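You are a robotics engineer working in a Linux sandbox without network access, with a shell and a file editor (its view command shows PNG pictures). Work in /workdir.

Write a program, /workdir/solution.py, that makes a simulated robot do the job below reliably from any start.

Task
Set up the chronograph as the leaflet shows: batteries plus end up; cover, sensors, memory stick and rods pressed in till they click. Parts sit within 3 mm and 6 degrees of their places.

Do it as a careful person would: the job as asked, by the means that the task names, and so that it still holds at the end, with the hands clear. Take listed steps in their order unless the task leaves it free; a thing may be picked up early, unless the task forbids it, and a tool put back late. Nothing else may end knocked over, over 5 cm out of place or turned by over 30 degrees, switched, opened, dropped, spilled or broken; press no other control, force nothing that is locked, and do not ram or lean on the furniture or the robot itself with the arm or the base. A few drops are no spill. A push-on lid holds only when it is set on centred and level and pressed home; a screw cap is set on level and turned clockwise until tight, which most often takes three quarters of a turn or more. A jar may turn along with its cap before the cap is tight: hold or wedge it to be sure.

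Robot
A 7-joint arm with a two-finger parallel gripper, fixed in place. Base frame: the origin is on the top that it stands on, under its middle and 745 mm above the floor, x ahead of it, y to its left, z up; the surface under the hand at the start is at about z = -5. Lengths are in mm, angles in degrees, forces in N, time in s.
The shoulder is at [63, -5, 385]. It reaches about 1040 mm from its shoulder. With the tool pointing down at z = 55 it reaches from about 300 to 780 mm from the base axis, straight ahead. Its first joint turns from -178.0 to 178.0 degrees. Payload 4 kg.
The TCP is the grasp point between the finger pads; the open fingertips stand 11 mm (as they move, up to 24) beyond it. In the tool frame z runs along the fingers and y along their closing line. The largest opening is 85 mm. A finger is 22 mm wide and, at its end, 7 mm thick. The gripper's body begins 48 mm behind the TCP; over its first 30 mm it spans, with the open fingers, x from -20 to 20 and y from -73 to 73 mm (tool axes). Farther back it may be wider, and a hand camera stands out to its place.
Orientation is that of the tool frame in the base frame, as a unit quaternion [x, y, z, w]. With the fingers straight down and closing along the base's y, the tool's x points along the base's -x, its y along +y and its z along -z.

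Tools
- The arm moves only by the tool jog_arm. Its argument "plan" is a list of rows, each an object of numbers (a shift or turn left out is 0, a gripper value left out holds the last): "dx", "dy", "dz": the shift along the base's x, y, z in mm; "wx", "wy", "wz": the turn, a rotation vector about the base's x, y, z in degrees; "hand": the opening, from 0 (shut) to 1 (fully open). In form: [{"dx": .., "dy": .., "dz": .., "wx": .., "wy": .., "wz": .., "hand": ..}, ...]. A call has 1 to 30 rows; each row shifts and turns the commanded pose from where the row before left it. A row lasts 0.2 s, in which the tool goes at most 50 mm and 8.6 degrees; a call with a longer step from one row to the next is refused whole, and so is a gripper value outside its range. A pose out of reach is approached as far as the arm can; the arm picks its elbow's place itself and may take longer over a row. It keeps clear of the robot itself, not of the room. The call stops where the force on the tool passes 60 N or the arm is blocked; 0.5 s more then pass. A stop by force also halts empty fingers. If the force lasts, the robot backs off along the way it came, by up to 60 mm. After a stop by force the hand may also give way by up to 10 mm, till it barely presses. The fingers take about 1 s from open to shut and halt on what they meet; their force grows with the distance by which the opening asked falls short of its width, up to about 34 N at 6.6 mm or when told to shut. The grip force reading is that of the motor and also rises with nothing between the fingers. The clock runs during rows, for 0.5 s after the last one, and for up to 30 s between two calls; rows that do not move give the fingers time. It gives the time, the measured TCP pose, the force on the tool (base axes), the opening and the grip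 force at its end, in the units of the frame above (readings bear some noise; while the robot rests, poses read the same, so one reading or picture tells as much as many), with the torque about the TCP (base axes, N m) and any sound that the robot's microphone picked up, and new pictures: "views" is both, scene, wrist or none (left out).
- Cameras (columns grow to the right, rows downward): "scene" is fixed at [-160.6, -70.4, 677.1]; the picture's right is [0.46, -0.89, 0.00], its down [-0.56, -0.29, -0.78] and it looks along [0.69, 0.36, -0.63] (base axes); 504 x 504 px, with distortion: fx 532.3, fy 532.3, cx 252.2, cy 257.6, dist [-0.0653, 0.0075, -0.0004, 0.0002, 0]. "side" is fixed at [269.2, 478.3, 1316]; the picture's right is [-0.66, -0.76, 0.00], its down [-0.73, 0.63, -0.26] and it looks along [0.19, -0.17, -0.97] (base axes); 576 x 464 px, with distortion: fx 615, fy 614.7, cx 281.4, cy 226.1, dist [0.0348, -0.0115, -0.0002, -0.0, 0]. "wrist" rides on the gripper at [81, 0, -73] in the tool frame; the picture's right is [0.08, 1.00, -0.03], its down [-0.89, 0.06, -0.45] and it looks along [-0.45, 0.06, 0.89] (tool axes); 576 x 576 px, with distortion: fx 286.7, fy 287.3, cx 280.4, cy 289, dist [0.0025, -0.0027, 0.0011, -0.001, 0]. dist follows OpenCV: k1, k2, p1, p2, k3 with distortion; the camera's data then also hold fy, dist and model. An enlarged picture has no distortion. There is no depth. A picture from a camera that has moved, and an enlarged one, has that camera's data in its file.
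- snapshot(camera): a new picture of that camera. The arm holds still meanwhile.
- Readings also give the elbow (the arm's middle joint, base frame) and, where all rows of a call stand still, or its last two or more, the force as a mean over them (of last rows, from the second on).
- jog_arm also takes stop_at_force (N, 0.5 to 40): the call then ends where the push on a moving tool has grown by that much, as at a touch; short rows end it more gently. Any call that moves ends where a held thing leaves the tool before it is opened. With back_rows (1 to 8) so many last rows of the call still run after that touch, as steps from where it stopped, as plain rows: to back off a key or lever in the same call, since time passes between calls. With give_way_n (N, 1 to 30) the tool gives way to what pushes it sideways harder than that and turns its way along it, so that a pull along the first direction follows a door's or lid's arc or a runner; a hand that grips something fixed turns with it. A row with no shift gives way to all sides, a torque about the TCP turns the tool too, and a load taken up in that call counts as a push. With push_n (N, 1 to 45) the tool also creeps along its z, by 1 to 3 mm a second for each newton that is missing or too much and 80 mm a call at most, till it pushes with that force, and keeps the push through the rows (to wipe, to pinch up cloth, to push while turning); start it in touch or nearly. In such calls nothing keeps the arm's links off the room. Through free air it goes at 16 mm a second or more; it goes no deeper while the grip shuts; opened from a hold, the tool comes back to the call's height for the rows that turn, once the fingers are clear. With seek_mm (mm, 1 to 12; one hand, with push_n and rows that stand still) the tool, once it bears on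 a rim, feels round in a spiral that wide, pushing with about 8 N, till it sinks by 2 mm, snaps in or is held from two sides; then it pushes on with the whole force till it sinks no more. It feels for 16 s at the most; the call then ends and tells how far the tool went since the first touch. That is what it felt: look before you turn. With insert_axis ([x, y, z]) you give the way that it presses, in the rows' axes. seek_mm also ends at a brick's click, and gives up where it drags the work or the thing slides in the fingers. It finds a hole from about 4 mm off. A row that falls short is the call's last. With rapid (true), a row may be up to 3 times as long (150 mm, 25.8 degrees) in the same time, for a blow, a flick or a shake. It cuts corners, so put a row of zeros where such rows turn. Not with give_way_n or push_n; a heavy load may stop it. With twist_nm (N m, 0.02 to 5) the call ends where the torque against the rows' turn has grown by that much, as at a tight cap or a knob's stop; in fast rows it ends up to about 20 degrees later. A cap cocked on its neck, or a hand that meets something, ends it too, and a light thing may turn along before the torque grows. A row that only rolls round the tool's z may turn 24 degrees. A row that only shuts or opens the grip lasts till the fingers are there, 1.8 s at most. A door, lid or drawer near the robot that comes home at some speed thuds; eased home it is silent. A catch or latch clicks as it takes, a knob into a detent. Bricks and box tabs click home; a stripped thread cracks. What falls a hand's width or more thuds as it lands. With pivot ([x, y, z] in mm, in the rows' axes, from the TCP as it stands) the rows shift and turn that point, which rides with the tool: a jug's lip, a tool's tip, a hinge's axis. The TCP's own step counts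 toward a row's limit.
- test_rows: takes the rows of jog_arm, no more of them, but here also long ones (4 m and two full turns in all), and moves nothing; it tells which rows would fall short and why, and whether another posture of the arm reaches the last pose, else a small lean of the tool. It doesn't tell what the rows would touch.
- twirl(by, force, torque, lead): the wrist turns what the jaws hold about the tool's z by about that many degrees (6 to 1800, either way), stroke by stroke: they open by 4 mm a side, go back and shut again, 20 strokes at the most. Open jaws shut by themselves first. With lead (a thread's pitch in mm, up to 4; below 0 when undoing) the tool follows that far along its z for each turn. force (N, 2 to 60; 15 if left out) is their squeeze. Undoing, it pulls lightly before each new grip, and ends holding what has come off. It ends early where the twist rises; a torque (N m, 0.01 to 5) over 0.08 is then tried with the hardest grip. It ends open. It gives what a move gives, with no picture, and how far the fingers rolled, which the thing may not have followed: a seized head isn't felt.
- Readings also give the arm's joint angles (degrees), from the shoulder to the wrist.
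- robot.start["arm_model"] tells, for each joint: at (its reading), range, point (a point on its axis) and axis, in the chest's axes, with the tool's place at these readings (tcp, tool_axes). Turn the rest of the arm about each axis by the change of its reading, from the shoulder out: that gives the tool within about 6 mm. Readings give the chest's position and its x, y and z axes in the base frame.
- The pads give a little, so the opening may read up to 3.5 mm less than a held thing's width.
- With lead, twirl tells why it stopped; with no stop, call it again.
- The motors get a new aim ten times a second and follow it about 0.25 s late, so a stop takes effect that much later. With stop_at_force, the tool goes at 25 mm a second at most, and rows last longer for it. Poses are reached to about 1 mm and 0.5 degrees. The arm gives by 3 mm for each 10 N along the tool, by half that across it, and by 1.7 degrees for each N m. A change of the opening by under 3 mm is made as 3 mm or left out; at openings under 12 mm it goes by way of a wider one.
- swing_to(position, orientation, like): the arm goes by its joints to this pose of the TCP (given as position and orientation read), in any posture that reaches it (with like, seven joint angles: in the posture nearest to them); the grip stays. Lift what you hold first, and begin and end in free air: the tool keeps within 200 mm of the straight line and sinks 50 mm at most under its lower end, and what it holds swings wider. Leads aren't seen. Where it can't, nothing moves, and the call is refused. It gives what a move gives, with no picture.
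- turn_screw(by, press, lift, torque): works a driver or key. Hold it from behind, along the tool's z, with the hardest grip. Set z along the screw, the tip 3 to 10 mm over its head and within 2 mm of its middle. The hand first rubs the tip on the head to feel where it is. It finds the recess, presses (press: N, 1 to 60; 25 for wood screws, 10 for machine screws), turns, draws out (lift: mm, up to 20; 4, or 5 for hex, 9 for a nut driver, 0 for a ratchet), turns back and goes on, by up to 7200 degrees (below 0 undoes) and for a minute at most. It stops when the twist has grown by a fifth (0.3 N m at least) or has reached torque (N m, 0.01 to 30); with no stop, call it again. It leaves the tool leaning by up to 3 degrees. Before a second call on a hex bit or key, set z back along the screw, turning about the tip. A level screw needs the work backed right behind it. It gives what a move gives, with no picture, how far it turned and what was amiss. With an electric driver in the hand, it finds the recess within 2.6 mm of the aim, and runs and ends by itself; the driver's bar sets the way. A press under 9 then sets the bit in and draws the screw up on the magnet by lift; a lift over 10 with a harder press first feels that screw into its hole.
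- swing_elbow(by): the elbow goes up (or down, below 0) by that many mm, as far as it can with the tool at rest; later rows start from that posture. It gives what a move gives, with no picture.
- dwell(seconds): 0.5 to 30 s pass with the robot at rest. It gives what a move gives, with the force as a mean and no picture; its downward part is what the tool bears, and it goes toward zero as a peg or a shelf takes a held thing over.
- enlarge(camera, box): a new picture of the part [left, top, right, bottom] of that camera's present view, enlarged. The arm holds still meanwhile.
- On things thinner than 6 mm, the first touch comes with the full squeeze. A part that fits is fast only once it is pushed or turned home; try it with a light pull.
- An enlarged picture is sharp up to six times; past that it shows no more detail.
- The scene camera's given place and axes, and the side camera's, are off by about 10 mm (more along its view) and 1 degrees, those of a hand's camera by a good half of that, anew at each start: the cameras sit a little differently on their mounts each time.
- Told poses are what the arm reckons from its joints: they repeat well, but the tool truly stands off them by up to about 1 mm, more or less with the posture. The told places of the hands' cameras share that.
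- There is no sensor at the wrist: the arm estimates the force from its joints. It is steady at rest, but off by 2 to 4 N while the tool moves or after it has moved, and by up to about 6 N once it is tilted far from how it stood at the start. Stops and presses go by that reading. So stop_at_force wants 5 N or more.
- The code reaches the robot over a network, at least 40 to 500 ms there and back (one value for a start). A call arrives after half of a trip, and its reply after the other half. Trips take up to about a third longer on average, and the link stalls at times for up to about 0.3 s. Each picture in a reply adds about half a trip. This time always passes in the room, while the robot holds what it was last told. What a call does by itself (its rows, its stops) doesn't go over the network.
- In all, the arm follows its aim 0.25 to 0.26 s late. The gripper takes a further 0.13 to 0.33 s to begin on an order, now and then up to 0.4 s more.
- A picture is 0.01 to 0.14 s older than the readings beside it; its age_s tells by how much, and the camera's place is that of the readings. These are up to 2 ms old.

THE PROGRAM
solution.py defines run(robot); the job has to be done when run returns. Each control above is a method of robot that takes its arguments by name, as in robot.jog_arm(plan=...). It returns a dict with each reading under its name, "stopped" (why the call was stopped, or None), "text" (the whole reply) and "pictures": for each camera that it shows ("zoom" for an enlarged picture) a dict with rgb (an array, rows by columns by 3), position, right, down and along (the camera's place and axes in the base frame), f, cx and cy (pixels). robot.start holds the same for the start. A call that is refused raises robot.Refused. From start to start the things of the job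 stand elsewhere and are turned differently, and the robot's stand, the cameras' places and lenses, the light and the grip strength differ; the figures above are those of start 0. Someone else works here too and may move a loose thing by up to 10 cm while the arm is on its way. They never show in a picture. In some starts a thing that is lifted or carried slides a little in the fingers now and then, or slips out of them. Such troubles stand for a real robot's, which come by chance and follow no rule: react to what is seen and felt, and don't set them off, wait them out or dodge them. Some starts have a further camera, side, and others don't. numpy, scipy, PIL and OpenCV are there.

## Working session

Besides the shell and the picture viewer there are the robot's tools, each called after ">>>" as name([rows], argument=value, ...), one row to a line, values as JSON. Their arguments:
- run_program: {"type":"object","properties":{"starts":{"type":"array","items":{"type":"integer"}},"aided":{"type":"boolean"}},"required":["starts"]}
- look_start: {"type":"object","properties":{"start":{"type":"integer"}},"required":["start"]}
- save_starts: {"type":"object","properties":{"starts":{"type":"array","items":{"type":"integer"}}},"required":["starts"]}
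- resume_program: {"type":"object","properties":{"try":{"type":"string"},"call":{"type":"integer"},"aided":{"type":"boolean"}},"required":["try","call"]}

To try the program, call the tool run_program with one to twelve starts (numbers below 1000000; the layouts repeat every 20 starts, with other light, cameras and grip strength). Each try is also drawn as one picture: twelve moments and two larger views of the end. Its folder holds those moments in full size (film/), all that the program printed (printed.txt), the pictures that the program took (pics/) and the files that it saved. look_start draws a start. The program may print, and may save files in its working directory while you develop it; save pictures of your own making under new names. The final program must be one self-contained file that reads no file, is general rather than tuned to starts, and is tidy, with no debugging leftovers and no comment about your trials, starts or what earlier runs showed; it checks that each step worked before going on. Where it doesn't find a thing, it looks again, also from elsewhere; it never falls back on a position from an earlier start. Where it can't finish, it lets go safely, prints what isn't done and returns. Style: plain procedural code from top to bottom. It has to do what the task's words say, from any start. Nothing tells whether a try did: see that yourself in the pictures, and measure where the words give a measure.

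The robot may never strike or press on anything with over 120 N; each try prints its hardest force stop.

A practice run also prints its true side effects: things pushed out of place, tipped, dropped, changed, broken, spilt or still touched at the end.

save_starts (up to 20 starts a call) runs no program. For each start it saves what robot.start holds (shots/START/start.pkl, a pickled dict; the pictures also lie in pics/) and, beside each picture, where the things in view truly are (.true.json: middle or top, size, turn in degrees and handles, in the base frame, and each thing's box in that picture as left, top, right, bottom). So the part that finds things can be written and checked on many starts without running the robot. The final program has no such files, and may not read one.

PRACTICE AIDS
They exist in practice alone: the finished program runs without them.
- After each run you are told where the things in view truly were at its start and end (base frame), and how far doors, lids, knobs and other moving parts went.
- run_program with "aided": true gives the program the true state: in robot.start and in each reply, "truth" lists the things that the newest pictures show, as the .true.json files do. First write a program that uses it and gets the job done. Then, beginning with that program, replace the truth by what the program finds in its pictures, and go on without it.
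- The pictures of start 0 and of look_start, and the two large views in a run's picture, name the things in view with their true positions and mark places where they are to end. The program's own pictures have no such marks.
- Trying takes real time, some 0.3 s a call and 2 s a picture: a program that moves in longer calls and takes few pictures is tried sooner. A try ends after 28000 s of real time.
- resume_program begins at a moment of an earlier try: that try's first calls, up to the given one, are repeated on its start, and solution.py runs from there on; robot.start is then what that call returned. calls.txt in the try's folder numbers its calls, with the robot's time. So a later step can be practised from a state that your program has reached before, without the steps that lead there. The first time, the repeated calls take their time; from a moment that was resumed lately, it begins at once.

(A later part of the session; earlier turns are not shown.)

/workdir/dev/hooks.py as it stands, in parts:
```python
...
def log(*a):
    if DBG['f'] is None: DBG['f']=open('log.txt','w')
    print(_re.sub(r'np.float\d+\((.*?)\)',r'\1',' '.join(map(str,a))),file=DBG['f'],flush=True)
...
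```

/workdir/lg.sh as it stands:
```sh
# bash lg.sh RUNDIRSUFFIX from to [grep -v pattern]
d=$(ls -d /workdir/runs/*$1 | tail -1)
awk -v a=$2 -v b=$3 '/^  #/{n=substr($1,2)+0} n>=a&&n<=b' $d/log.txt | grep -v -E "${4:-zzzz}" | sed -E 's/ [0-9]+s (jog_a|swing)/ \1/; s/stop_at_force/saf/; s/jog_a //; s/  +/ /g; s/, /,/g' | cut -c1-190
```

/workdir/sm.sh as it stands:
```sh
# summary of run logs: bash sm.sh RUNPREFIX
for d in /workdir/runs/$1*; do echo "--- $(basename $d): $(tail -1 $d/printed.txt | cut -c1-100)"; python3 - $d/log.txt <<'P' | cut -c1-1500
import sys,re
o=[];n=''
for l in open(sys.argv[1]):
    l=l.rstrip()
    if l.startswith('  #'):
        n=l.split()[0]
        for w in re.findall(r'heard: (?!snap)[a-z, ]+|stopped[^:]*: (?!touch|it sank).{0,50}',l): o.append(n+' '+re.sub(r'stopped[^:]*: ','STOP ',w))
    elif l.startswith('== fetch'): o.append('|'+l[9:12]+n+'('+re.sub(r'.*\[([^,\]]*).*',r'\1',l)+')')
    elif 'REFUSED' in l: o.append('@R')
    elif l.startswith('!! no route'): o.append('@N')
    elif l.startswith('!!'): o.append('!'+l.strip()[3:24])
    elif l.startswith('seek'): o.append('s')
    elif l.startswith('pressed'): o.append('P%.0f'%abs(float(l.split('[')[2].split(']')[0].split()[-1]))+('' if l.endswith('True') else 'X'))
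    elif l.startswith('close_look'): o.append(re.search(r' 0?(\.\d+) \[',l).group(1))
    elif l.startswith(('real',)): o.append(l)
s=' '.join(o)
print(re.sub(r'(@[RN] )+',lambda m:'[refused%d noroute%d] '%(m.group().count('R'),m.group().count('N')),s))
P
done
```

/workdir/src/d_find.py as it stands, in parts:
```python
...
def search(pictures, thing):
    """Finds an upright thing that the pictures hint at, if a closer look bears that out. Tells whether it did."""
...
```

```bash
cd /workdir && cat /tmp/tlie.txt; bash sm.sh 030; bash lg.sh 030_start44 88 145
```

```text
027_start56 rod#801 0.11 e29 t99/70 | rod#807 0.39 e3 t72/70 | rod#813 0.09 none | rod#819 0.05 e119 t72/70 | rod#843 0.15 e36 t72/70 | rod#849 0.14 none | rod#855 0.12 e140 t3/70 | rod#887 0.07 none | rod#894 0.47 e1 t70/70 | rod#900 0.23 e133 t109/70 | rod#912 0.12 none | rod#944 0.07 none | rod#950 0.10 none | rod#956 0.08 none | rod#962 0.04 none | rod#989 0.07 e74 t3/0 | rod#995 0.09 none | rod#1001 0.14 none | rod#1007 0.05 none | rod#1033 0.05 e57 t2/70 | rod#1039 0.33 e1 t0/0 | rod#1045 0.08 e34 t0/0 | rod#1087 0.06 none | rod#1095 0.09 none | rod#1101 0.06 none | rod#1107 0.14 none | rod#1115 0.04 none | rod#1121 0.00 none | rod#1127 0.03 none | rod#1134 0.07 e104 t0/70 | rod#1140 0.06 e104 t0/70 | rod#1164 0.05 none | rod#1170 0.12 e113 t3/70 | rod#1176 0.05 none | rod#1182 0.32 e2 t72/70 | rod#1188 0.08 e163 t92/70 | rod#1209 0.38 e1 t90/90 | rod#1263 0.39 e1 t90/90 | rod#1321 0.40 e1 t90/90 | rod#1375 0.39 e1 t90/90 | rod#1396 0.45 e1 t90/90 | rod#1450 0.47 e1 t90/90 | rod#1468 0.47 e1 t90/90 | rod#1505 0.46 e1 t90/90 | rod#1522 0.47 e1 t90/90 | rod#1590 0.46 e1 t90/90 | rod#1607 0.45 e1 t90/90 | rod#1679 0.04 none | rod#1685 0.06 none | rod#1691 0.13 none | rod#1697 0.09 e155 t105/82

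real	6m15.630s
user	6m13.847s
sys	0m0.320s
--- 030_start43: The chronograph is set up.
|bat#60(4.7) .46 P0 .47 |bat#94(4.9) .45 [refused6 noroute2] P2 .48 |bat#131(4.6) .44 [refused6 noroute2] P1 .47 |cov#165(4.7) .64 [refused6 noroute2] s P12 |gre#204(25.1) .57 !put_aside 48 [0. 0. 1 [refused3 noroute1] !find_again green sens |gre#231(4.6) .48 [refused6 noroute2] P32 |red#273(4.6) .51 [refused6 noroute2] P25 |sti#314(7.1) .49 |rod#344(5.5) .3 [refused12 noroute4] P27 |rod#389(5.1) .28 P22 |rod#426(4.9) .25 P27 |rod#469(4.9) .22 P22 |scr#511(6.5) .61 [refused5 noroute1] P1 .51 |scr#550(4.7) .64 P3 .38 real 1185 cpu 95
--- 030_start44: Not done: battery, battery, cover, green sensor, red sensor, stick, rod, rod, rod, rod, screen, scre
|bat#85(4.6) .39 P2 .45 |bat#120(4.6) .44 [refused0 noroute12] !put_aside 48 [0. 0. 1 [refused0 noroute12] !put_aside 48 [0. 0. 1 [refused0 noroute12] !put_aside 48 [0. 0. 1 [refused0 noroute12] !put_aside 48 [0. 0. 1 [refused0 noroute12] real 337 cpu 104
 #88 swing -> [486.2,-161.1,187.5] F [2.3,-0.1,-1.8] w 26.9 q [-52 34 -34 128 -68 -9 13]
 #89 swing -> [120.0,-308.2,209.0] F [-0.5,0.4,-3.1] w 26.9 q [-124 35 -63 126 -135 -46 16]
 #90 swing -> [120.5,-308.2,118.7] F [0.4,0.1,-1.6] w 26.9 q [-110 43 -43 131 -116 -31 0]
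 #91 pic close_look/fetch
close_look battery 0.39 [ 0.11 -0.36 0. 0. 0. -0. ]
 #92 saf=12 d=[-0.3,-1.2,-42.6] -> [120.2,-309.7,76.5] F [0.4,1.0,-1.0] w 26.9
 #93 saf=12 d=[-0.1,0.5,-16.4] -> [120.0,-308.6,60.6] F [0.8,2.1,-2.1] w 26.9
 #94 saf=12 d=[0.1,-0.6,-6.5] -> [120.1,-309.3,54.4] F [1.5,-0.8,-3.3] w 26.9
creep err [-0.01 -0.09 0.27 -0.01 -0.11 -0.06]
 #95 d=[0,0,0] -> [120.1,-309.4,54.4] F [1.5,-0.8,-3.1] w 14.4
 #96 saf=35 d=[0.0,0.0,8.0] -> [120.4,-309.5,62.0] F [0.3,1.5,-4.0] w 14.4
 #97 d=[-0.1,0.0,40.0] -> [120.0,-309.3,102.2] F [0.5,-0.2,-2.1] w 14.4
 #98 pic check_in_hand/bring
 first 0.91 [-0.03 0.11 -0. -0. -0.01 0. -0.52 -0.5 ]
in_hand battery 0.91 [-0.03 0.11 -0.52 -0. -0.01 0. ] 0.5
 #99 swing -> [113.3,-276.7,165.4] F [-1.4,-2.1,-3.4] w 14.4 q [-112 32 -44 134 -133 -30 15]
 #100 swing -> [483.8,-282.8,355.0] F [1.0,-1.7,-1.9] w 14.4 q [-40 13 -20 130 -65 -27 4]
 #101 swing -> [527.9,277.9,619.8] F [2.8,-1.4,0.1] w 14.4 q [ 26 -5 -4 125 2 -25 -5]
 #102 swing -> [415.5,210.7,393.4] F [0.0,-1.3,-4.0] w 14.4 q [ 34 -5 3 125 1 25 -5]
 #103 swing -> [303.9,136.9,143.2] F [0.7,-0.1,-2.4] w 14.4 q [ 29 28 0 137 0 15 -4]
 #104 pic check_in_hand/set_in
 first 0.84 [-0.03 0.11 -0. -0.01 0.23 0. -0.61 -0.49]
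in_hand battery 0.84 [-0.03 0.12 -0.61 -0.01 0.23 0. ] 0.7
 #105 pic check_base/set_in
 #106 pic check_base/set_in
base 0.88 [-0.47 -0.11 0. 0. 0. 0.02]
 #107 saf=12 d=[-0.5,-0.2,-34.4] -> [303.1,136.5,109.3] F [0.3,0.5,-4.2] w 14.4
 #108 saf=12 d=[0.5,0.1,-6.9] -> [303.5,136.8,102.7] F [0.9,-0.4,-4.4] w 14.4
 #109 saf=12 d=[0.1,-0.2,-4.3] -> [303.8,136.8,98.0] F [-1.5,0.4,-1.4] w 14.4
creep err [ 0.16 0.18 -0.39 0.09 -0.21 -0.01] rim 29.7
 #110 saf=7 d=[-0.2,-0.2,-39.3] -> [303.3,136.5,66.7] F [0.6,-1.2,-3.1] w 14.4 stopped in row 25: touch
touch [-0.34 -0.12 0.01 -0.35 0.16 -0.01]
 #111 d=[0,0,0] -> [303.7,136.3,66.7] F [-0.5,-1.1,-1.0] w 24.0
 #112 d=[0.7,0.0,60.0] -> [304.8,136.6,127.2] F [0.0,-0.4,-4.0] w 24.0
 #113 d=[0,0,0] -> [304.8,136.5,127.1] F [0.1,-0.4,-3.9] w 0.0
 #114 swing -> [303.2,136.3,122.4] F [0.4,-1.5,-0.5] w 0.0 q [ 29 32 0 138 0 10 -4]
touch battery 0.0
 #115 saf=12 d=[0.5,0.3,-19.7] -> [303.6,136.4,102.3] F [0.9,0.0,-1.9] w 0.0
 #116 saf=12 d=[0.1,0.2,-5.6] -> [303.8,136.7,97.1] F [1.4,-0.1,-3.2] w 0.0
 #117 saf=7 d=[-0.1,-0.1,-22.4] -> [304.2,137.3,82.7] F [2.0,1.2,-1.6] w 0.0 stopped in row 13: touch
touch [ 0.52 0.66 0.05 0.02 -0.11 -0. ]
pressed [ 0.52 0.66 0.05 0.02 -0.11 -0. ] [0.6 1.3 1.6] True
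 #118 d=[0.0,0.0,0.0] -> [304.1,137.2,82.7] F [1.8,1.1,-1.7] w 0.0
 #119 d=[-0.4,-0.6,50.0] -> [303.3,136.4,132.5] F [0.1,0.6,-2.7] w 0.0
 #120 pic close_look/sits_right
close_look battery 0.45 [ 0.01 -0.35 -0. 0. 0. -0. ]
SEATED battery
== fetch battery (0,22) [4.6,4.6,4.6]
 #121 d=[0,0,0] -> [303.2,136.3,132.3] F [0.0,0.6,-2.6] w 26.9
 #122 swing -> [476.4,31.5,170.0] F [0.9,0.4,-1.5] w 26.9 q [-12 31 -21 133 -66 -10 -8]
 #123 swing -> [350.7,-120.5,182.7] F [2.3,-0.1,-2.8] w 26.9 q [ -55 32 -45 128 -141 -36 -3]
 #124 swing -> [409.9,-144.6,118.6] F [0.7,-0.4,-2.1] w 26.9 q [ -52 47 -44 118 -124 -38 -15]
 #125 pic close_look/fetch
close_look battery 0.44 [ 0.47 0.4 -0. 0. 0. -0.01]
 #126 saf=12 d=[0.5,0.1,-42.5] -> [410.7,-144.7,76.5] F [1.9,0.3,-3.3] w 26.9
 #127 saf=12 d=[-0.5,0.5,-16.4] -> [409.5,-143.7,60.6] F [-0.2,1.2,-2.7] w 26.9
 #128 saf=12 d=[0.7,-0.5,-6.5] -> [410.0,-143.8,54.2] F [1.3,0.1,0.6] w 26.9
creep err [-0.18 0.45 0.07 -0.14 0.21 0.06]
 #129 d=[0,0,0] -> [410.9,-144.4,54.3] F [-0.4,-0.3,1.8] w 14.4
 #130 saf=35 d=[0.0,0.0,8.0] -> [410.7,-144.2,62.5] F [-0.5,0.4,-3.7] w 14.4
 #131 d=[0.1,0.1,40.0] -> [410.6,-143.8,102.4] F [0.9,0.6,0.0] w 14.4
 #132 pic check_in_hand/bring
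 first 0.9 [-0.04 0.17 -0. -0.1 -0.02 -0.01 -0.61 -0.64]
in_hand battery 0.9 [-0.04 0.17 -0.61 -0.1 -0.02 -0.01] 0.7
!! no route [ -49.9 48.7 -40.6 118.7 -122.1 -35.5 -17.1] [ 30.55 -5. 0. 125. 0. -25. -17.1 ]
!! no route [ -49.9 48.7 -40.6 118.7 -122.1 -35.5 -17.1] [ 30.55 -5. 0. 125. 0. -25. -17.1 ]
!! no route [ -49.9 48.7 -40.6 118.7 -122.1 -35.5 -17.1] [ 30.55 -5. 0. 125. 0. -25. -17.1 ]
!! no route [ -49.9 48.7 -40.6 118.7 -122.1 -35.5 -17.1] [ 30.55 -5. 0. 125. 0. -25. -17.1 ]
!! no route [ -49.9 48.7 -40.6 118.7 -122.1 -35.5 -17.1] [ 30.55 -5. 0. 125. 0. -25. -17.1 ]
!! no route [ -49.9 48.7 -40.6 118.7 -122.1 -35.5 -17.1] [ 30.55 -5. 0. 125. 0. -25. -17.1 ]
!! no route [ -49.9 48.7 -40.6 118.7 -122.1 -35.5 -17.1] [ 30.55 -5. 0. 125. 0. -25. -17.1 ]
!! no route [ -49.9 48.7 -40.6 118.7 -122.1 -35.5 -17.1] [ 30.55 -5. 0. 125. 0. -25. -17.1 ]
!! no route [ -49.9 48.7 -40.6 118.7 -122.1 -35.5 -17.1] [ 30.55 -5. 0. 125. 0. -25. -17.1 ]
!! no route [ -49.9 48.7 -40.6 118.7 -122.1 -35.5 -17.1] [ 30.55 -5. 0. 125. 0. -25. -17.1 ]
!! no route [ -49.9 48.7 -40.6 118.7 -122.1 -35.5 -17.1] [ 30.55 -5. 0. 125. 0. -25. -17.1 ]
!! no route [ -49.9 48.7 -40.6 118.7 -122.1 -35.5 -17.1] [ 30.55 -5. 0. 125. 0. -25. -17.1 ]
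!! put_aside 48 [0. 0. 1.] 0.0
!! no route [ -49.9 48.7 -40.6 118.7 -122.1 -35.5 -17.1] [ 30.55 -5. 0. 125. 0. -25. -17.1 ]
!! no route [ -49.9 48.7 -40.6 118.7 -122.1 -35.5 -17.1] [ 30.55 -5. 0. 125. 0. -25. -17.1 ]
!! no route [ -49.9 48.7 -40.6 118.7 -122.1 -35.5 -17.1] [ 30.55 -5. 0. 125. 0. -25. -17.1 ]
!! no route [ -49.9 48.7 -40.6 118.7 -122.1 -35.5 -17.1] [ 30.55 -5. 0. 125. 0. -25. -17.1 ]
!! no route [ -49.9 48.7 -40.6 118.7 -122.1 -35.5 -17.1] [ 30.55 -5. 0. 125. 0. -25. -17.1 ]
!! no route [ -49.9 48.7 -40.6 118.7 -122.1 -35.5 -17.1] [ 30.55 -5. 0. 125. 0. -25. -17.1 ]
!! no route [ -49.9 48.7 -40.6 118.7 -122.1 -35.5 -17.1] [ 30.55 -5. 0. 125. 0. -25. -17.1 ]
!! no route [ -49.9 48.7 -40.6 118.7 -122.1 -35.5 -17.1] [ 30.55 -5. 0. 125. 0. -25. -17.1 ]
!! no route [ -49.9 48.7 -40.6 118.7 -122.1 -35.5 -17.1] [ 30.55 -5. 0. 125. 0. -25. -17.1 ]
!! no route [ -49.9 48.7 -40.6 118.7 -122.1 -35.5 -17.1] [ 30.55 -5. 0. 125. 0. -25. -17.1 ]
!! no route [ -49.9 48.7 -40.6 118.7 -122.1 -35.5 -17.1] [ 30.55 -5. 0. 125. 0. -25. -17.1 ]
!! no route [ -49.9 48.7 -40.6 118.7 -122.1 -35.5 -17.1] [ 30.55 -5. 0. 125. 0. -25. -17.1 ]
!! put_aside 48 [0. 0. 1.] 0.0
!! no route [ -49.9 48.7 -40.6 118.7 -122.1 -35.5 -17.1] [ 30.55 -5. 0. 125. 0. -25. -17.1 ]
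!! no route [ -49.9 48.7 -40.6 118.7 -122.1 -35.5 -17.1] [ 30.55 -5. 0. 125. 0. -25. -17.1 ]
!! no route [ -49.9 48.7 -40.6 118.7 -122.1 -35.5 -17.1] [ 30.55 -5. 0. 125. 0. -25. -17.1 ]
!! no route [ -49.9 48.7 -40.6 118.7 -122.1 -35.5 -17.1] [ 30.55 -5. 0. 125. 0. -25. -17.1 ]
!! no route [ -49.9 48.7 -40.6 118.7 -122.1 -35.5 -17.1] [ 30.55 -5. 0. 125. 0. -25. -17.1 ]
!! no route [ -49.9 48.7 -40.6 118.7 -122.1 -35.5 -17.1] [ 30.55 -5. 0. 125. 0. -25. -17.1 ]
!! no route [ -49.9 48.7 -40.6 118.7 -122.1 -35.5 -17.1] [ 30.55 -5. 0. 125. 0. -25. -17.1 ]
!! no route [ -49.9 48.7 -40.6 118.7 -122.1 -35.5 -17.1] [ 30.55 -5. 0. 125. 0. -25. -17.1 ]
!! no route [ -49.9 48.7 -40.6 118.7 -122.1 -35.5 -17.1] [ 30.55 -5. 0. 125. 0. -25. -17.1 ]
!! no route [ -49.9 48.7 -40.6 118.7 -122.1 -35.5 -17.1] [ 30.55 -5. 0. 125. 0. -25. -17.1 ]
!! no route [ -49.9 48.7 -40.6 118.7 -122.1 -35.5 -17.1] [ 30.55 -5. 0. 125. 0. -25. -17.1 ]
!! no route [ -49.9 48.7 -40.6 118.7 -122.1 -35.5 -17.1] [ 30.55 -5. 0. 125. 0. -25. -17.1 ]
!! put_aside 48 [0. 0. 1.] 0.0
!! no route [ -49.9 48.7 -40.6 118.7 -122.1 -35.5 -17.1] [ 30.55 -5. 0. 125. 0. -25. -17.1 ]
!! no route [ -49.9 48.7 -40.6 118.7 -122.1 -35.5 -17.1] [ 30.55 -5. 0. 125. 0. -25. -17.1 ]
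!! no route [ -49.9 48.7 -40.6 118.7 -122.1 -35.5 -17.1] [ 30.55 -5. 0. 125. 0. -25. -17.1 ]
!! no route [ -49.9 48.7 -40.6 118.7 -122.1 -35.5 -17.1] [ 30.55 -5. 0. 125. 0. -25. -17.1 ]
!! no route [ -49.9 48.7 -40.6 118.7 -122.1 -35.5 -17.1] [ 30.55 -5. 0. 125. 0. -25. -17.1 ]
!! no route [ -49.9 48.7 -40.6 118.7 -122.1 -35.5 -17.1] [ 30.55 -5. 0. 125. 0. -25. -17.1 ]
!! no route [ -49.9 48.7 -40.6 118.7 -122.1 -35.5 -17.1] [ 30.55 -5. 0. 125. 0. -25. -17.1 ]
!! no route [ -49.9 48.7 -40.6 118.7 -122.1 -35.5 -17.1] [ 30.55 -5. 0. 125. 0. -25. -17.1 ]
!! no route [ -49.9 48.7 -40.6 118.7 -122.1 -35.5 -17.1] [ 30.55 -5. 0. 125. 0. -25. -17.1 ]
!! no route [ -49.9 48.7 -40.6 118.7 -122.1 -35.5 -17.1] [ 30.55 -5. 0. 125. 0. -25. -17.1 ]
!! no route [ -49.9 48.7 -40.6 118.7 -122.1 -35.5 -17.1] [ 30.55 -5. 0. 125. 0. -25. -17.1 ]
!! no route [ -49.9 48.7 -40.6 118.7 -122.1 -35.5 -17.1] [ 30.55 -5. 0. 125. 0. -25. -17.1 ]
!! put_aside 48 [0. 0. 1.] 0.0
!! no route [ -49.9 48.7 -40.6 118.7 -122.1 -35.5 -17.1] [ 30.55 -5. 0. 125. 0. -25. -17.1 ]
!! no route [ -49.9 48.7 -40.6 118.7 -122.1 -35.5 -17.1] [ 30.55 -5. 0. 125. 0. -25. -17.1 ]
!! no route [ -49.9 48.7 -40.6 118.7 -122.1 -35.5 -17.1] [ 30.55 -5. 0. 125. 0. -25. -17.1 ]
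!! no route [ -49.9 48.7 -40.6 118.7 -122.1 -35.5 -17.1] [ 30.55 -5. 0. 125. 0. -25. -17.1 ]
!! no route [ -49.9 48.7 -40.6 118.7 -122.1 -35.5 -17.1] [ 30.55 -5. 0. 125. 0. -25. -17.1 ]
!! no route [ -49.9 48.7 -40.6 118.7 -122.1 -35.5 -17.1] [ 30.55 -5. 0. 125. 0. -25. -17.1 ]
!! no route [ -49.9 48.7 -40.6 118.7 -122.1 -35.5 -17.1] [ 30.55 -5. 0. 125. 0. -25. -17.1 ]
!! no route [ -49.9 48.7 -40.6 118.7 -122.1 -35.5 -17.1] [ 30.55 -5. 0. 125. 0. -25. -17.1 ]
!! no route [ -49.9 48.7 -40.6 118.7 -122.1 -35.5 -17.1] [ 30.55 -5. 0. 125. 0. -25. -17.1 ]
!! no route [ -49.9 48.7 -40.6 118.7 -122.1 -35.5 -17.1] [ 30.55 -5. 0. 125. 0. -25. -17.1 ]
!! no route [ -49.9 48.7 -40.6 118.7 -122.1 -35.5 -17.1] [ 30.55 -5. 0. 125. 0. -25. -17.1 ]
!! no route [ -49.9 48.7 -40.6 118.7 -122.1 -35.5 -17.1] [ 30.55 -5. 0. 125. 0. -25. -17.1 ]
 #133 saf=12 d=[0.0,0.0,-35.9] -> [410.4,-144.2,66.3] F [2.1,-0.7,-1.1] w 14.4
 #134 saf=7 d=[0.1,0.6,-20.0] -> [410.8,-144.2,54.2] F [1.5,-1.1,-2.2] w 14.4 stopped in row 12: touch
touch [ 0.27 -0.58 -0.11 0.07 0.12 0.1 ]
 #135 d=[0,0,0] -> [410.7,-144.2,54.2] F [1.4,-1.2,-2.6] w 23.7
 #136 d=[0.4,0.0,60.0] -> [411.0,-143.8,114.8] F [-0.8,-1.6,-1.3] w 23.7
 #137 swing -> [332.3,-111.8,220.6] F [-1.1,-1.2,-2.8] w 23.7 q [ -70 31 -64 128 -139 -45 -8]
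 #138 swing -> [568.9,153.2,321.6] F [0.9,-1.9,-0.9] w 23.7 q [-19 21 -33 121 -73 5 -2]
 #139 swing -> [346.8,187.3,314.0] F [0.2,0.8,-3.1] w 23.7 q [ 31 11 -2 112 0 56 -3]
 #140 swing -> [346.8,186.7,273.6] F [2.1,-1.1,-0.7] w 23.7 q [ 31 15 -2 117 0 49 -3]
 #141 pic look_at/run
real 337 cpu 104
```

```bash
cd /workdir && bash lg.sh 030_start43 104 112 | cut -c1-260 | head -30; grep -h REFUSED runs/030_start43/log.txt | cut -c1-400 | sed -E 's/[-0-9.]+/N/g' | sort | uniq -c | sort -rn | head -5; for d in runs/02[0-69]_*; do [ -f $d/log.txt ] && python3 - $d <<'E'
import sys,re
n=t=0;ex=[]
for l in open(sys.argv[1]+'/log.txt'):
    m=re.search(r'w ([\d.]+) q \[([^\]]*)\]',l)
    if m:
        q=list(map(float,m[2].split())); t+=1
        if q[5]<0: n+=1; ex.append((int(q[4]),int(q[5])))
print(sys.argv[1],t,n,ex[:6])
E
done
```

```text
 #104 d=[0,0,0] -> [583.6,-41.1,53.7] F [0.4,-0.9,0.8] w 13.3
 #105 saf=35 d=[0.0,0.0,8.0] -> [583.8,-41.1,61.2] F [-0.8,-0.6,-2.2] w 13.3
 #106 d=[0.2,0.1,40.0] -> [583.4,-41.3,101.7] F [-1.3,0.0,-1.2] w 13.3
 #107 pic check_in_hand/bring
 first 0.93 [-0.06 0.71 0. -0.07 -0.13 -0.01 0.32 -0.13]
in_hand battery 0.93 [-0.06 0.71 0.32 -0.07 -0.13 -0.01] 0.8
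 #108 swing -> [583.2,-41.1,142.3] F [0.1,0.4,-1.9] w 13.3 q [ -29 56 -45 88 -135 -56 0]
 #109 swing -> [724.1,-38.2,446.2] F [-1.3,1.2,0.9] w 13.3 q [ -5 25 -21 106 -68 -40 -1]
 #110 swing -> [582.3,150.5,619.7] F [-3.2,0.6,2.2] w 13.3 q [ 15 -5 0 125 1 -25 -3]
 REFUSED swing_to it found no way there; nothing moved [ 15.95 -5. 0. 125. 0. 25. -54.99] [456.96 114.46 393.17]
 REFUSED swing_to it found no way there; nothing moved [ 16.02 -2.12 0. 118.24 0.08 28.88 -55.12] [486.76 123.31 413.27]
 #111 swing -> [635.5,164.9,710.8] F [-3.2,1.2,1.8] w 13.3 q [ 16 -2 0 105 3 -8 -5]
 REFUSED swing_to it found no way there; nothing moved [ 15.98 -2.44 0. 114.57 0.04 32.87 -55.05] [493.19 124.97 433.17]
!! no route [ 15.9 -2.3 0.3 104.7 2.8 -7.6 -5.2] [ 15.95 -5. 0. 125. 0. 25. -54.99]
 REFUSED swing_to it found no way there; nothing moved [ 20.2 33.19 0. 123.01 -1.16 23.87 128.04] [393.72 126.52 139.69]
 REFUSED swing_to it found no way there; nothing moved [ 20.04 27.5 0. 121.26 -0.9 31.32 127.91] [394.19 125.65 179.68]
 #112 swing -> [635.4,163.4,801.9] F [-3.4,2.0,4.0] w 13.3 q [20 -3 4 90 -1 8 -1]
 REFUSED swing_to it found no way there; nothing moved [ 20.2 27.48 0. 121.28 -0.9 31.3 127.76] [393.72 126.52 179.69]
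!! no route [20.2 -3.4 4.4 89.5 -1.3 8.5 -1. ] [ 20.2 33.19 0. 123.01 -1.16 23.87 128.04]
     10    REFUSED swing_to it found no way there; nothing moved [ N  N   N   N   N  N N] [N N N]
      5    REFUSED swing_to it found no way there; nothing moved [ N  N     N   N     N    N   N] [N N N]
      4    REFUSED swing_to it found no way there; nothing moved [ N  N N   N   N  N N] [N N N]
      3    REFUSED swing_to it found no way there; nothing moved [ N  N   N   N   N  N N] [N N  N]
      3    REFUSED swing_to it found no way there; nothing moved [ N  N   N   N   N  N N] [N  N N]
runs/020_start32 117 3 [(-59, -10), (-123, -58), (-58, -8)]
runs/020_start33 289 0 []
runs/021_start32 194 11 [(-59, -8), (-123, -58), (-58, -7), (49, -42), (43, -43), (71, -31)]
runs/021_start33 321 17 [(73, -16), (107, -39), (91, -34), (132, -63), (55, -25), (45, -31)]
runs/022_start34 291 19 [(-61, -23), (-41, -32), (-41, -48), (-38, -53), (-47, -41), (-7, -16)]
runs/022_start35 221 15 [(-64, -10), (-128, -55), (-62, -9), (-25, -2), (-76, -46), (-70, -48)]
runs/022_start36 659 16 [(54, -51), (43, -53), (50, -42), (32, -46), (47, -22), (-77, -43)]
runs/022_start37 312 3 [(-21, -18), (-13, -32), (-16, -27)]
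runs/023_start40 81 0 []
runs/023_start42 88 3 [(-62, -5), (-127, -52), (-60, -6)]
runs/023_start58 94 0 []
runs/023_start59 80 0 []
runs/024_start41 80 0 []
runs/024_start54 91 3 [(-61, -8), (-125, -56), (-58, -8)]
runs/026_start47 114 0 []
runs/026_start48 148 0 []
runs/026_start50 118 0 []
runs/026_start57 147 0 []
```

```bash
cd /workdir && cat dev/t_ref.py | cut -c1-220; cat dev/exp6.py | cut -c1-220; cat runs/029_start42/printed.txt | tail -30 | cut -c1-160
```

```text
exec(open('/workdir/dev/dbg.py').read())
import re
D=[]
for f in sorted(glob.glob('/workdir/runs/0[12][0-9]*/log.txt')):
    q=None; held=False; seen=set()
    for l in open(f):
        if l.startswith('in_hand') or 'stop_at_force=35' in l: held=True
        if l.startswith(('SEATED','aside','!! dropped','touch ','== fetch')) : held=False
        if 'REFUSED' in l and q is not None:
            m=re.search(r'\[(.*?)\]',l)
            if m and len(m[1].split())==7:
                g=np.array(m[1].split(),float); k=(tuple(q),tuple(g.round()))
                if k not in seen: seen.add(k); D.append((0,held,q,g,f[14:25],n))
        elif l.startswith('  #'):
            n=l.split()[0]
            m=re.search(r' swing .* q \[(.*?)\]',l)
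            if m:
                g=np.array(m[1].split(),float)
                if q is not None: D.append((1,held,q,g,f[14:25],n))
                q=g
            elif 'jog_a' in l and 'd=[0, 0, 0]' not in l: q=None
def feat(a,b):
    Q=np.linspace(a,b,41); T=tool_at(Q); w=gap(T[0],T[-1])
    S=[moved(T[0],w*s) for s in np.linspace(0,1,41)]
    tilt=np.degrees(np.arccos(-T[:,2,2].clip(-1,1)))
    up=lambda i:np.degrees(np.arccos((T[:,2,:3]@T[i,2,:3]).clip(-1,1)))
    return [max(length(t[:3,3]-s[:3,3]) for t,s in zip(T,S)),T[[0,-1],2,3].min()-T[:,2,3].min(),tilt[0],tilt[-1],tilt.max(),np.minimum(up(0),up(-1)).max(),up(0).max(),up(0)[-1],np.abs(Q[:,5]).min()]
if __name__=='__main__':
    F=np.array([feat(d[2],d[3]) for d in D]); ok=np.array([d[0] for d in D])>0; H=np.array([d[1] for d in D])
    pickle.dump((D,F),open('/tmp/ref.pkl','wb'))
    print('bulge sink tilt0 tilt1 tiltmax offboth offstart endchange minq6')
    for name,m in (('ok held',ok&H),('ref held',~ok&H),('ok empty',ok&~H),('ref empty',~ok&~H)):
        print(name,m.sum()); m.any() and print(np.percentile(F[m],[0,10,50,90,99,100],axis=0).round())

def follow(q):
    poses=tool_at(np.linspace(job['joints'],q,int(np.abs(q-job['joints']).sum()/2.5)+2))
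    steps=[gap(a,b) for a,b in zip(poses,poses[1:])]
    for i in range(0,len(steps),30):
        r=jog(steps[i:i+30]); print('   ',job['joints'].round(),r['stopped'])
        if r['stopped']: break
    print('follow ->',gap(job['tool'],tool_at(q)).round(1))
def tr(q):
    q=np.array(q,float); p=tool_at(q)
    try: note(job['robot'].swing_to(position=p[:3,3].tolist(),like=q.tolist(),orientation=Rotation.from_matrix(p[:3,:3]).as_quat().tolist())); print('ok',q,job['joints'].round())
    except job['robot'].Refused: print('refused',q); follow(q)
def run(robot):
    np.set_printoptions(suppress=True)
    job.update(robot=robot,clicks=0,held=None); note(robot.start); print(job['joints'])
    glide(shift(-100,0,200)@job["tool"]); tr([0,15,0,120,0,45,-53])
    tr([43,15,66,120,162,-54,-40])
    tr([0,10,0,100,90,-40,0])
    tr([0,10,0,100,90,40,0])
    tr([0,10,0,100,0,40,0])
    tr([0,10,0,100,0,-30,0])
    tr([0,10,0,100,60,-30,0])
    tr([20,10,0,100,40,30,0])
[-10.   72.7   1.5  35.2  -1.3  67.   -3.9]
ok [  0.  15.   0. 120.   0.  45. -53.] [  1.  15.   2. 120.  -1.  45. -52.]
refused [ 43.  15.  66. 120. 162. -54. -40.]
    [  8.  15.  12. 120.  34.  26. -52.] None
    [ 17.  15.  26. 120.  68.   6. -52.] None
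    [ 24.  15.  38. 120.  96. -12. -46.] None
    [ 28.  14.  45. 120. 130. -31. -45.] None
    [ 33.  12.  52. 120. 164. -50. -46.] None
    [ 33.  12.  52. 120. 167. -53. -47.] None
follow -> [-0.7 -0.5 -0.7 -0.1 -0.  -0. ]
ok [  0.  10.   0. 100.  90. -40.   0.] [  3.  10.   3. 100.  89. -41.   1.]
refused [  0.  10.   0. 100.  90.  40.   0.]
    [ 60.  25.  84. 101. 125.  -7. -50.] None
    [ 59.  39. 101. 101. 124. -14. -58.] None
follow -> [-0.3 -0.7 -0.3 -0.4 -0.2 -0. ]
refused [  0.  10.   0. 100.   0.  40.   0.]
    [ 48.  32.  81. 101. 113.  -3. -57.] None
    [ 43.  35.  77. 101. 105.  -4. -67.] None
    [ 44.  44.  89. 101. 108. -22. -92.] None
    [  47.   46.   95.  101.  115.  -39. -112.] None
    [  53.   42.   97.  101.  120.  -55. -124.] None
    [  60.   36.   98.  102.  122.  -65. -130.] None
follow -> [ 0.7  0.5 -0.7 -0.1 -0.1 -0. ]
ok [  0.  10.   0. 100.   0. -30.   0.] [  2.  10.   2. 100.  -0. -30.  -0.]
ok [  0.  10.   0. 100.  60. -30.   0.] [ -1.  10.  -1. 100.  61. -30.  -1.]
ok [ 20.  10.   0. 100.  40.  30.   0.] [ 19.  10.  -1. 100.  41.  30.  -1.]
```

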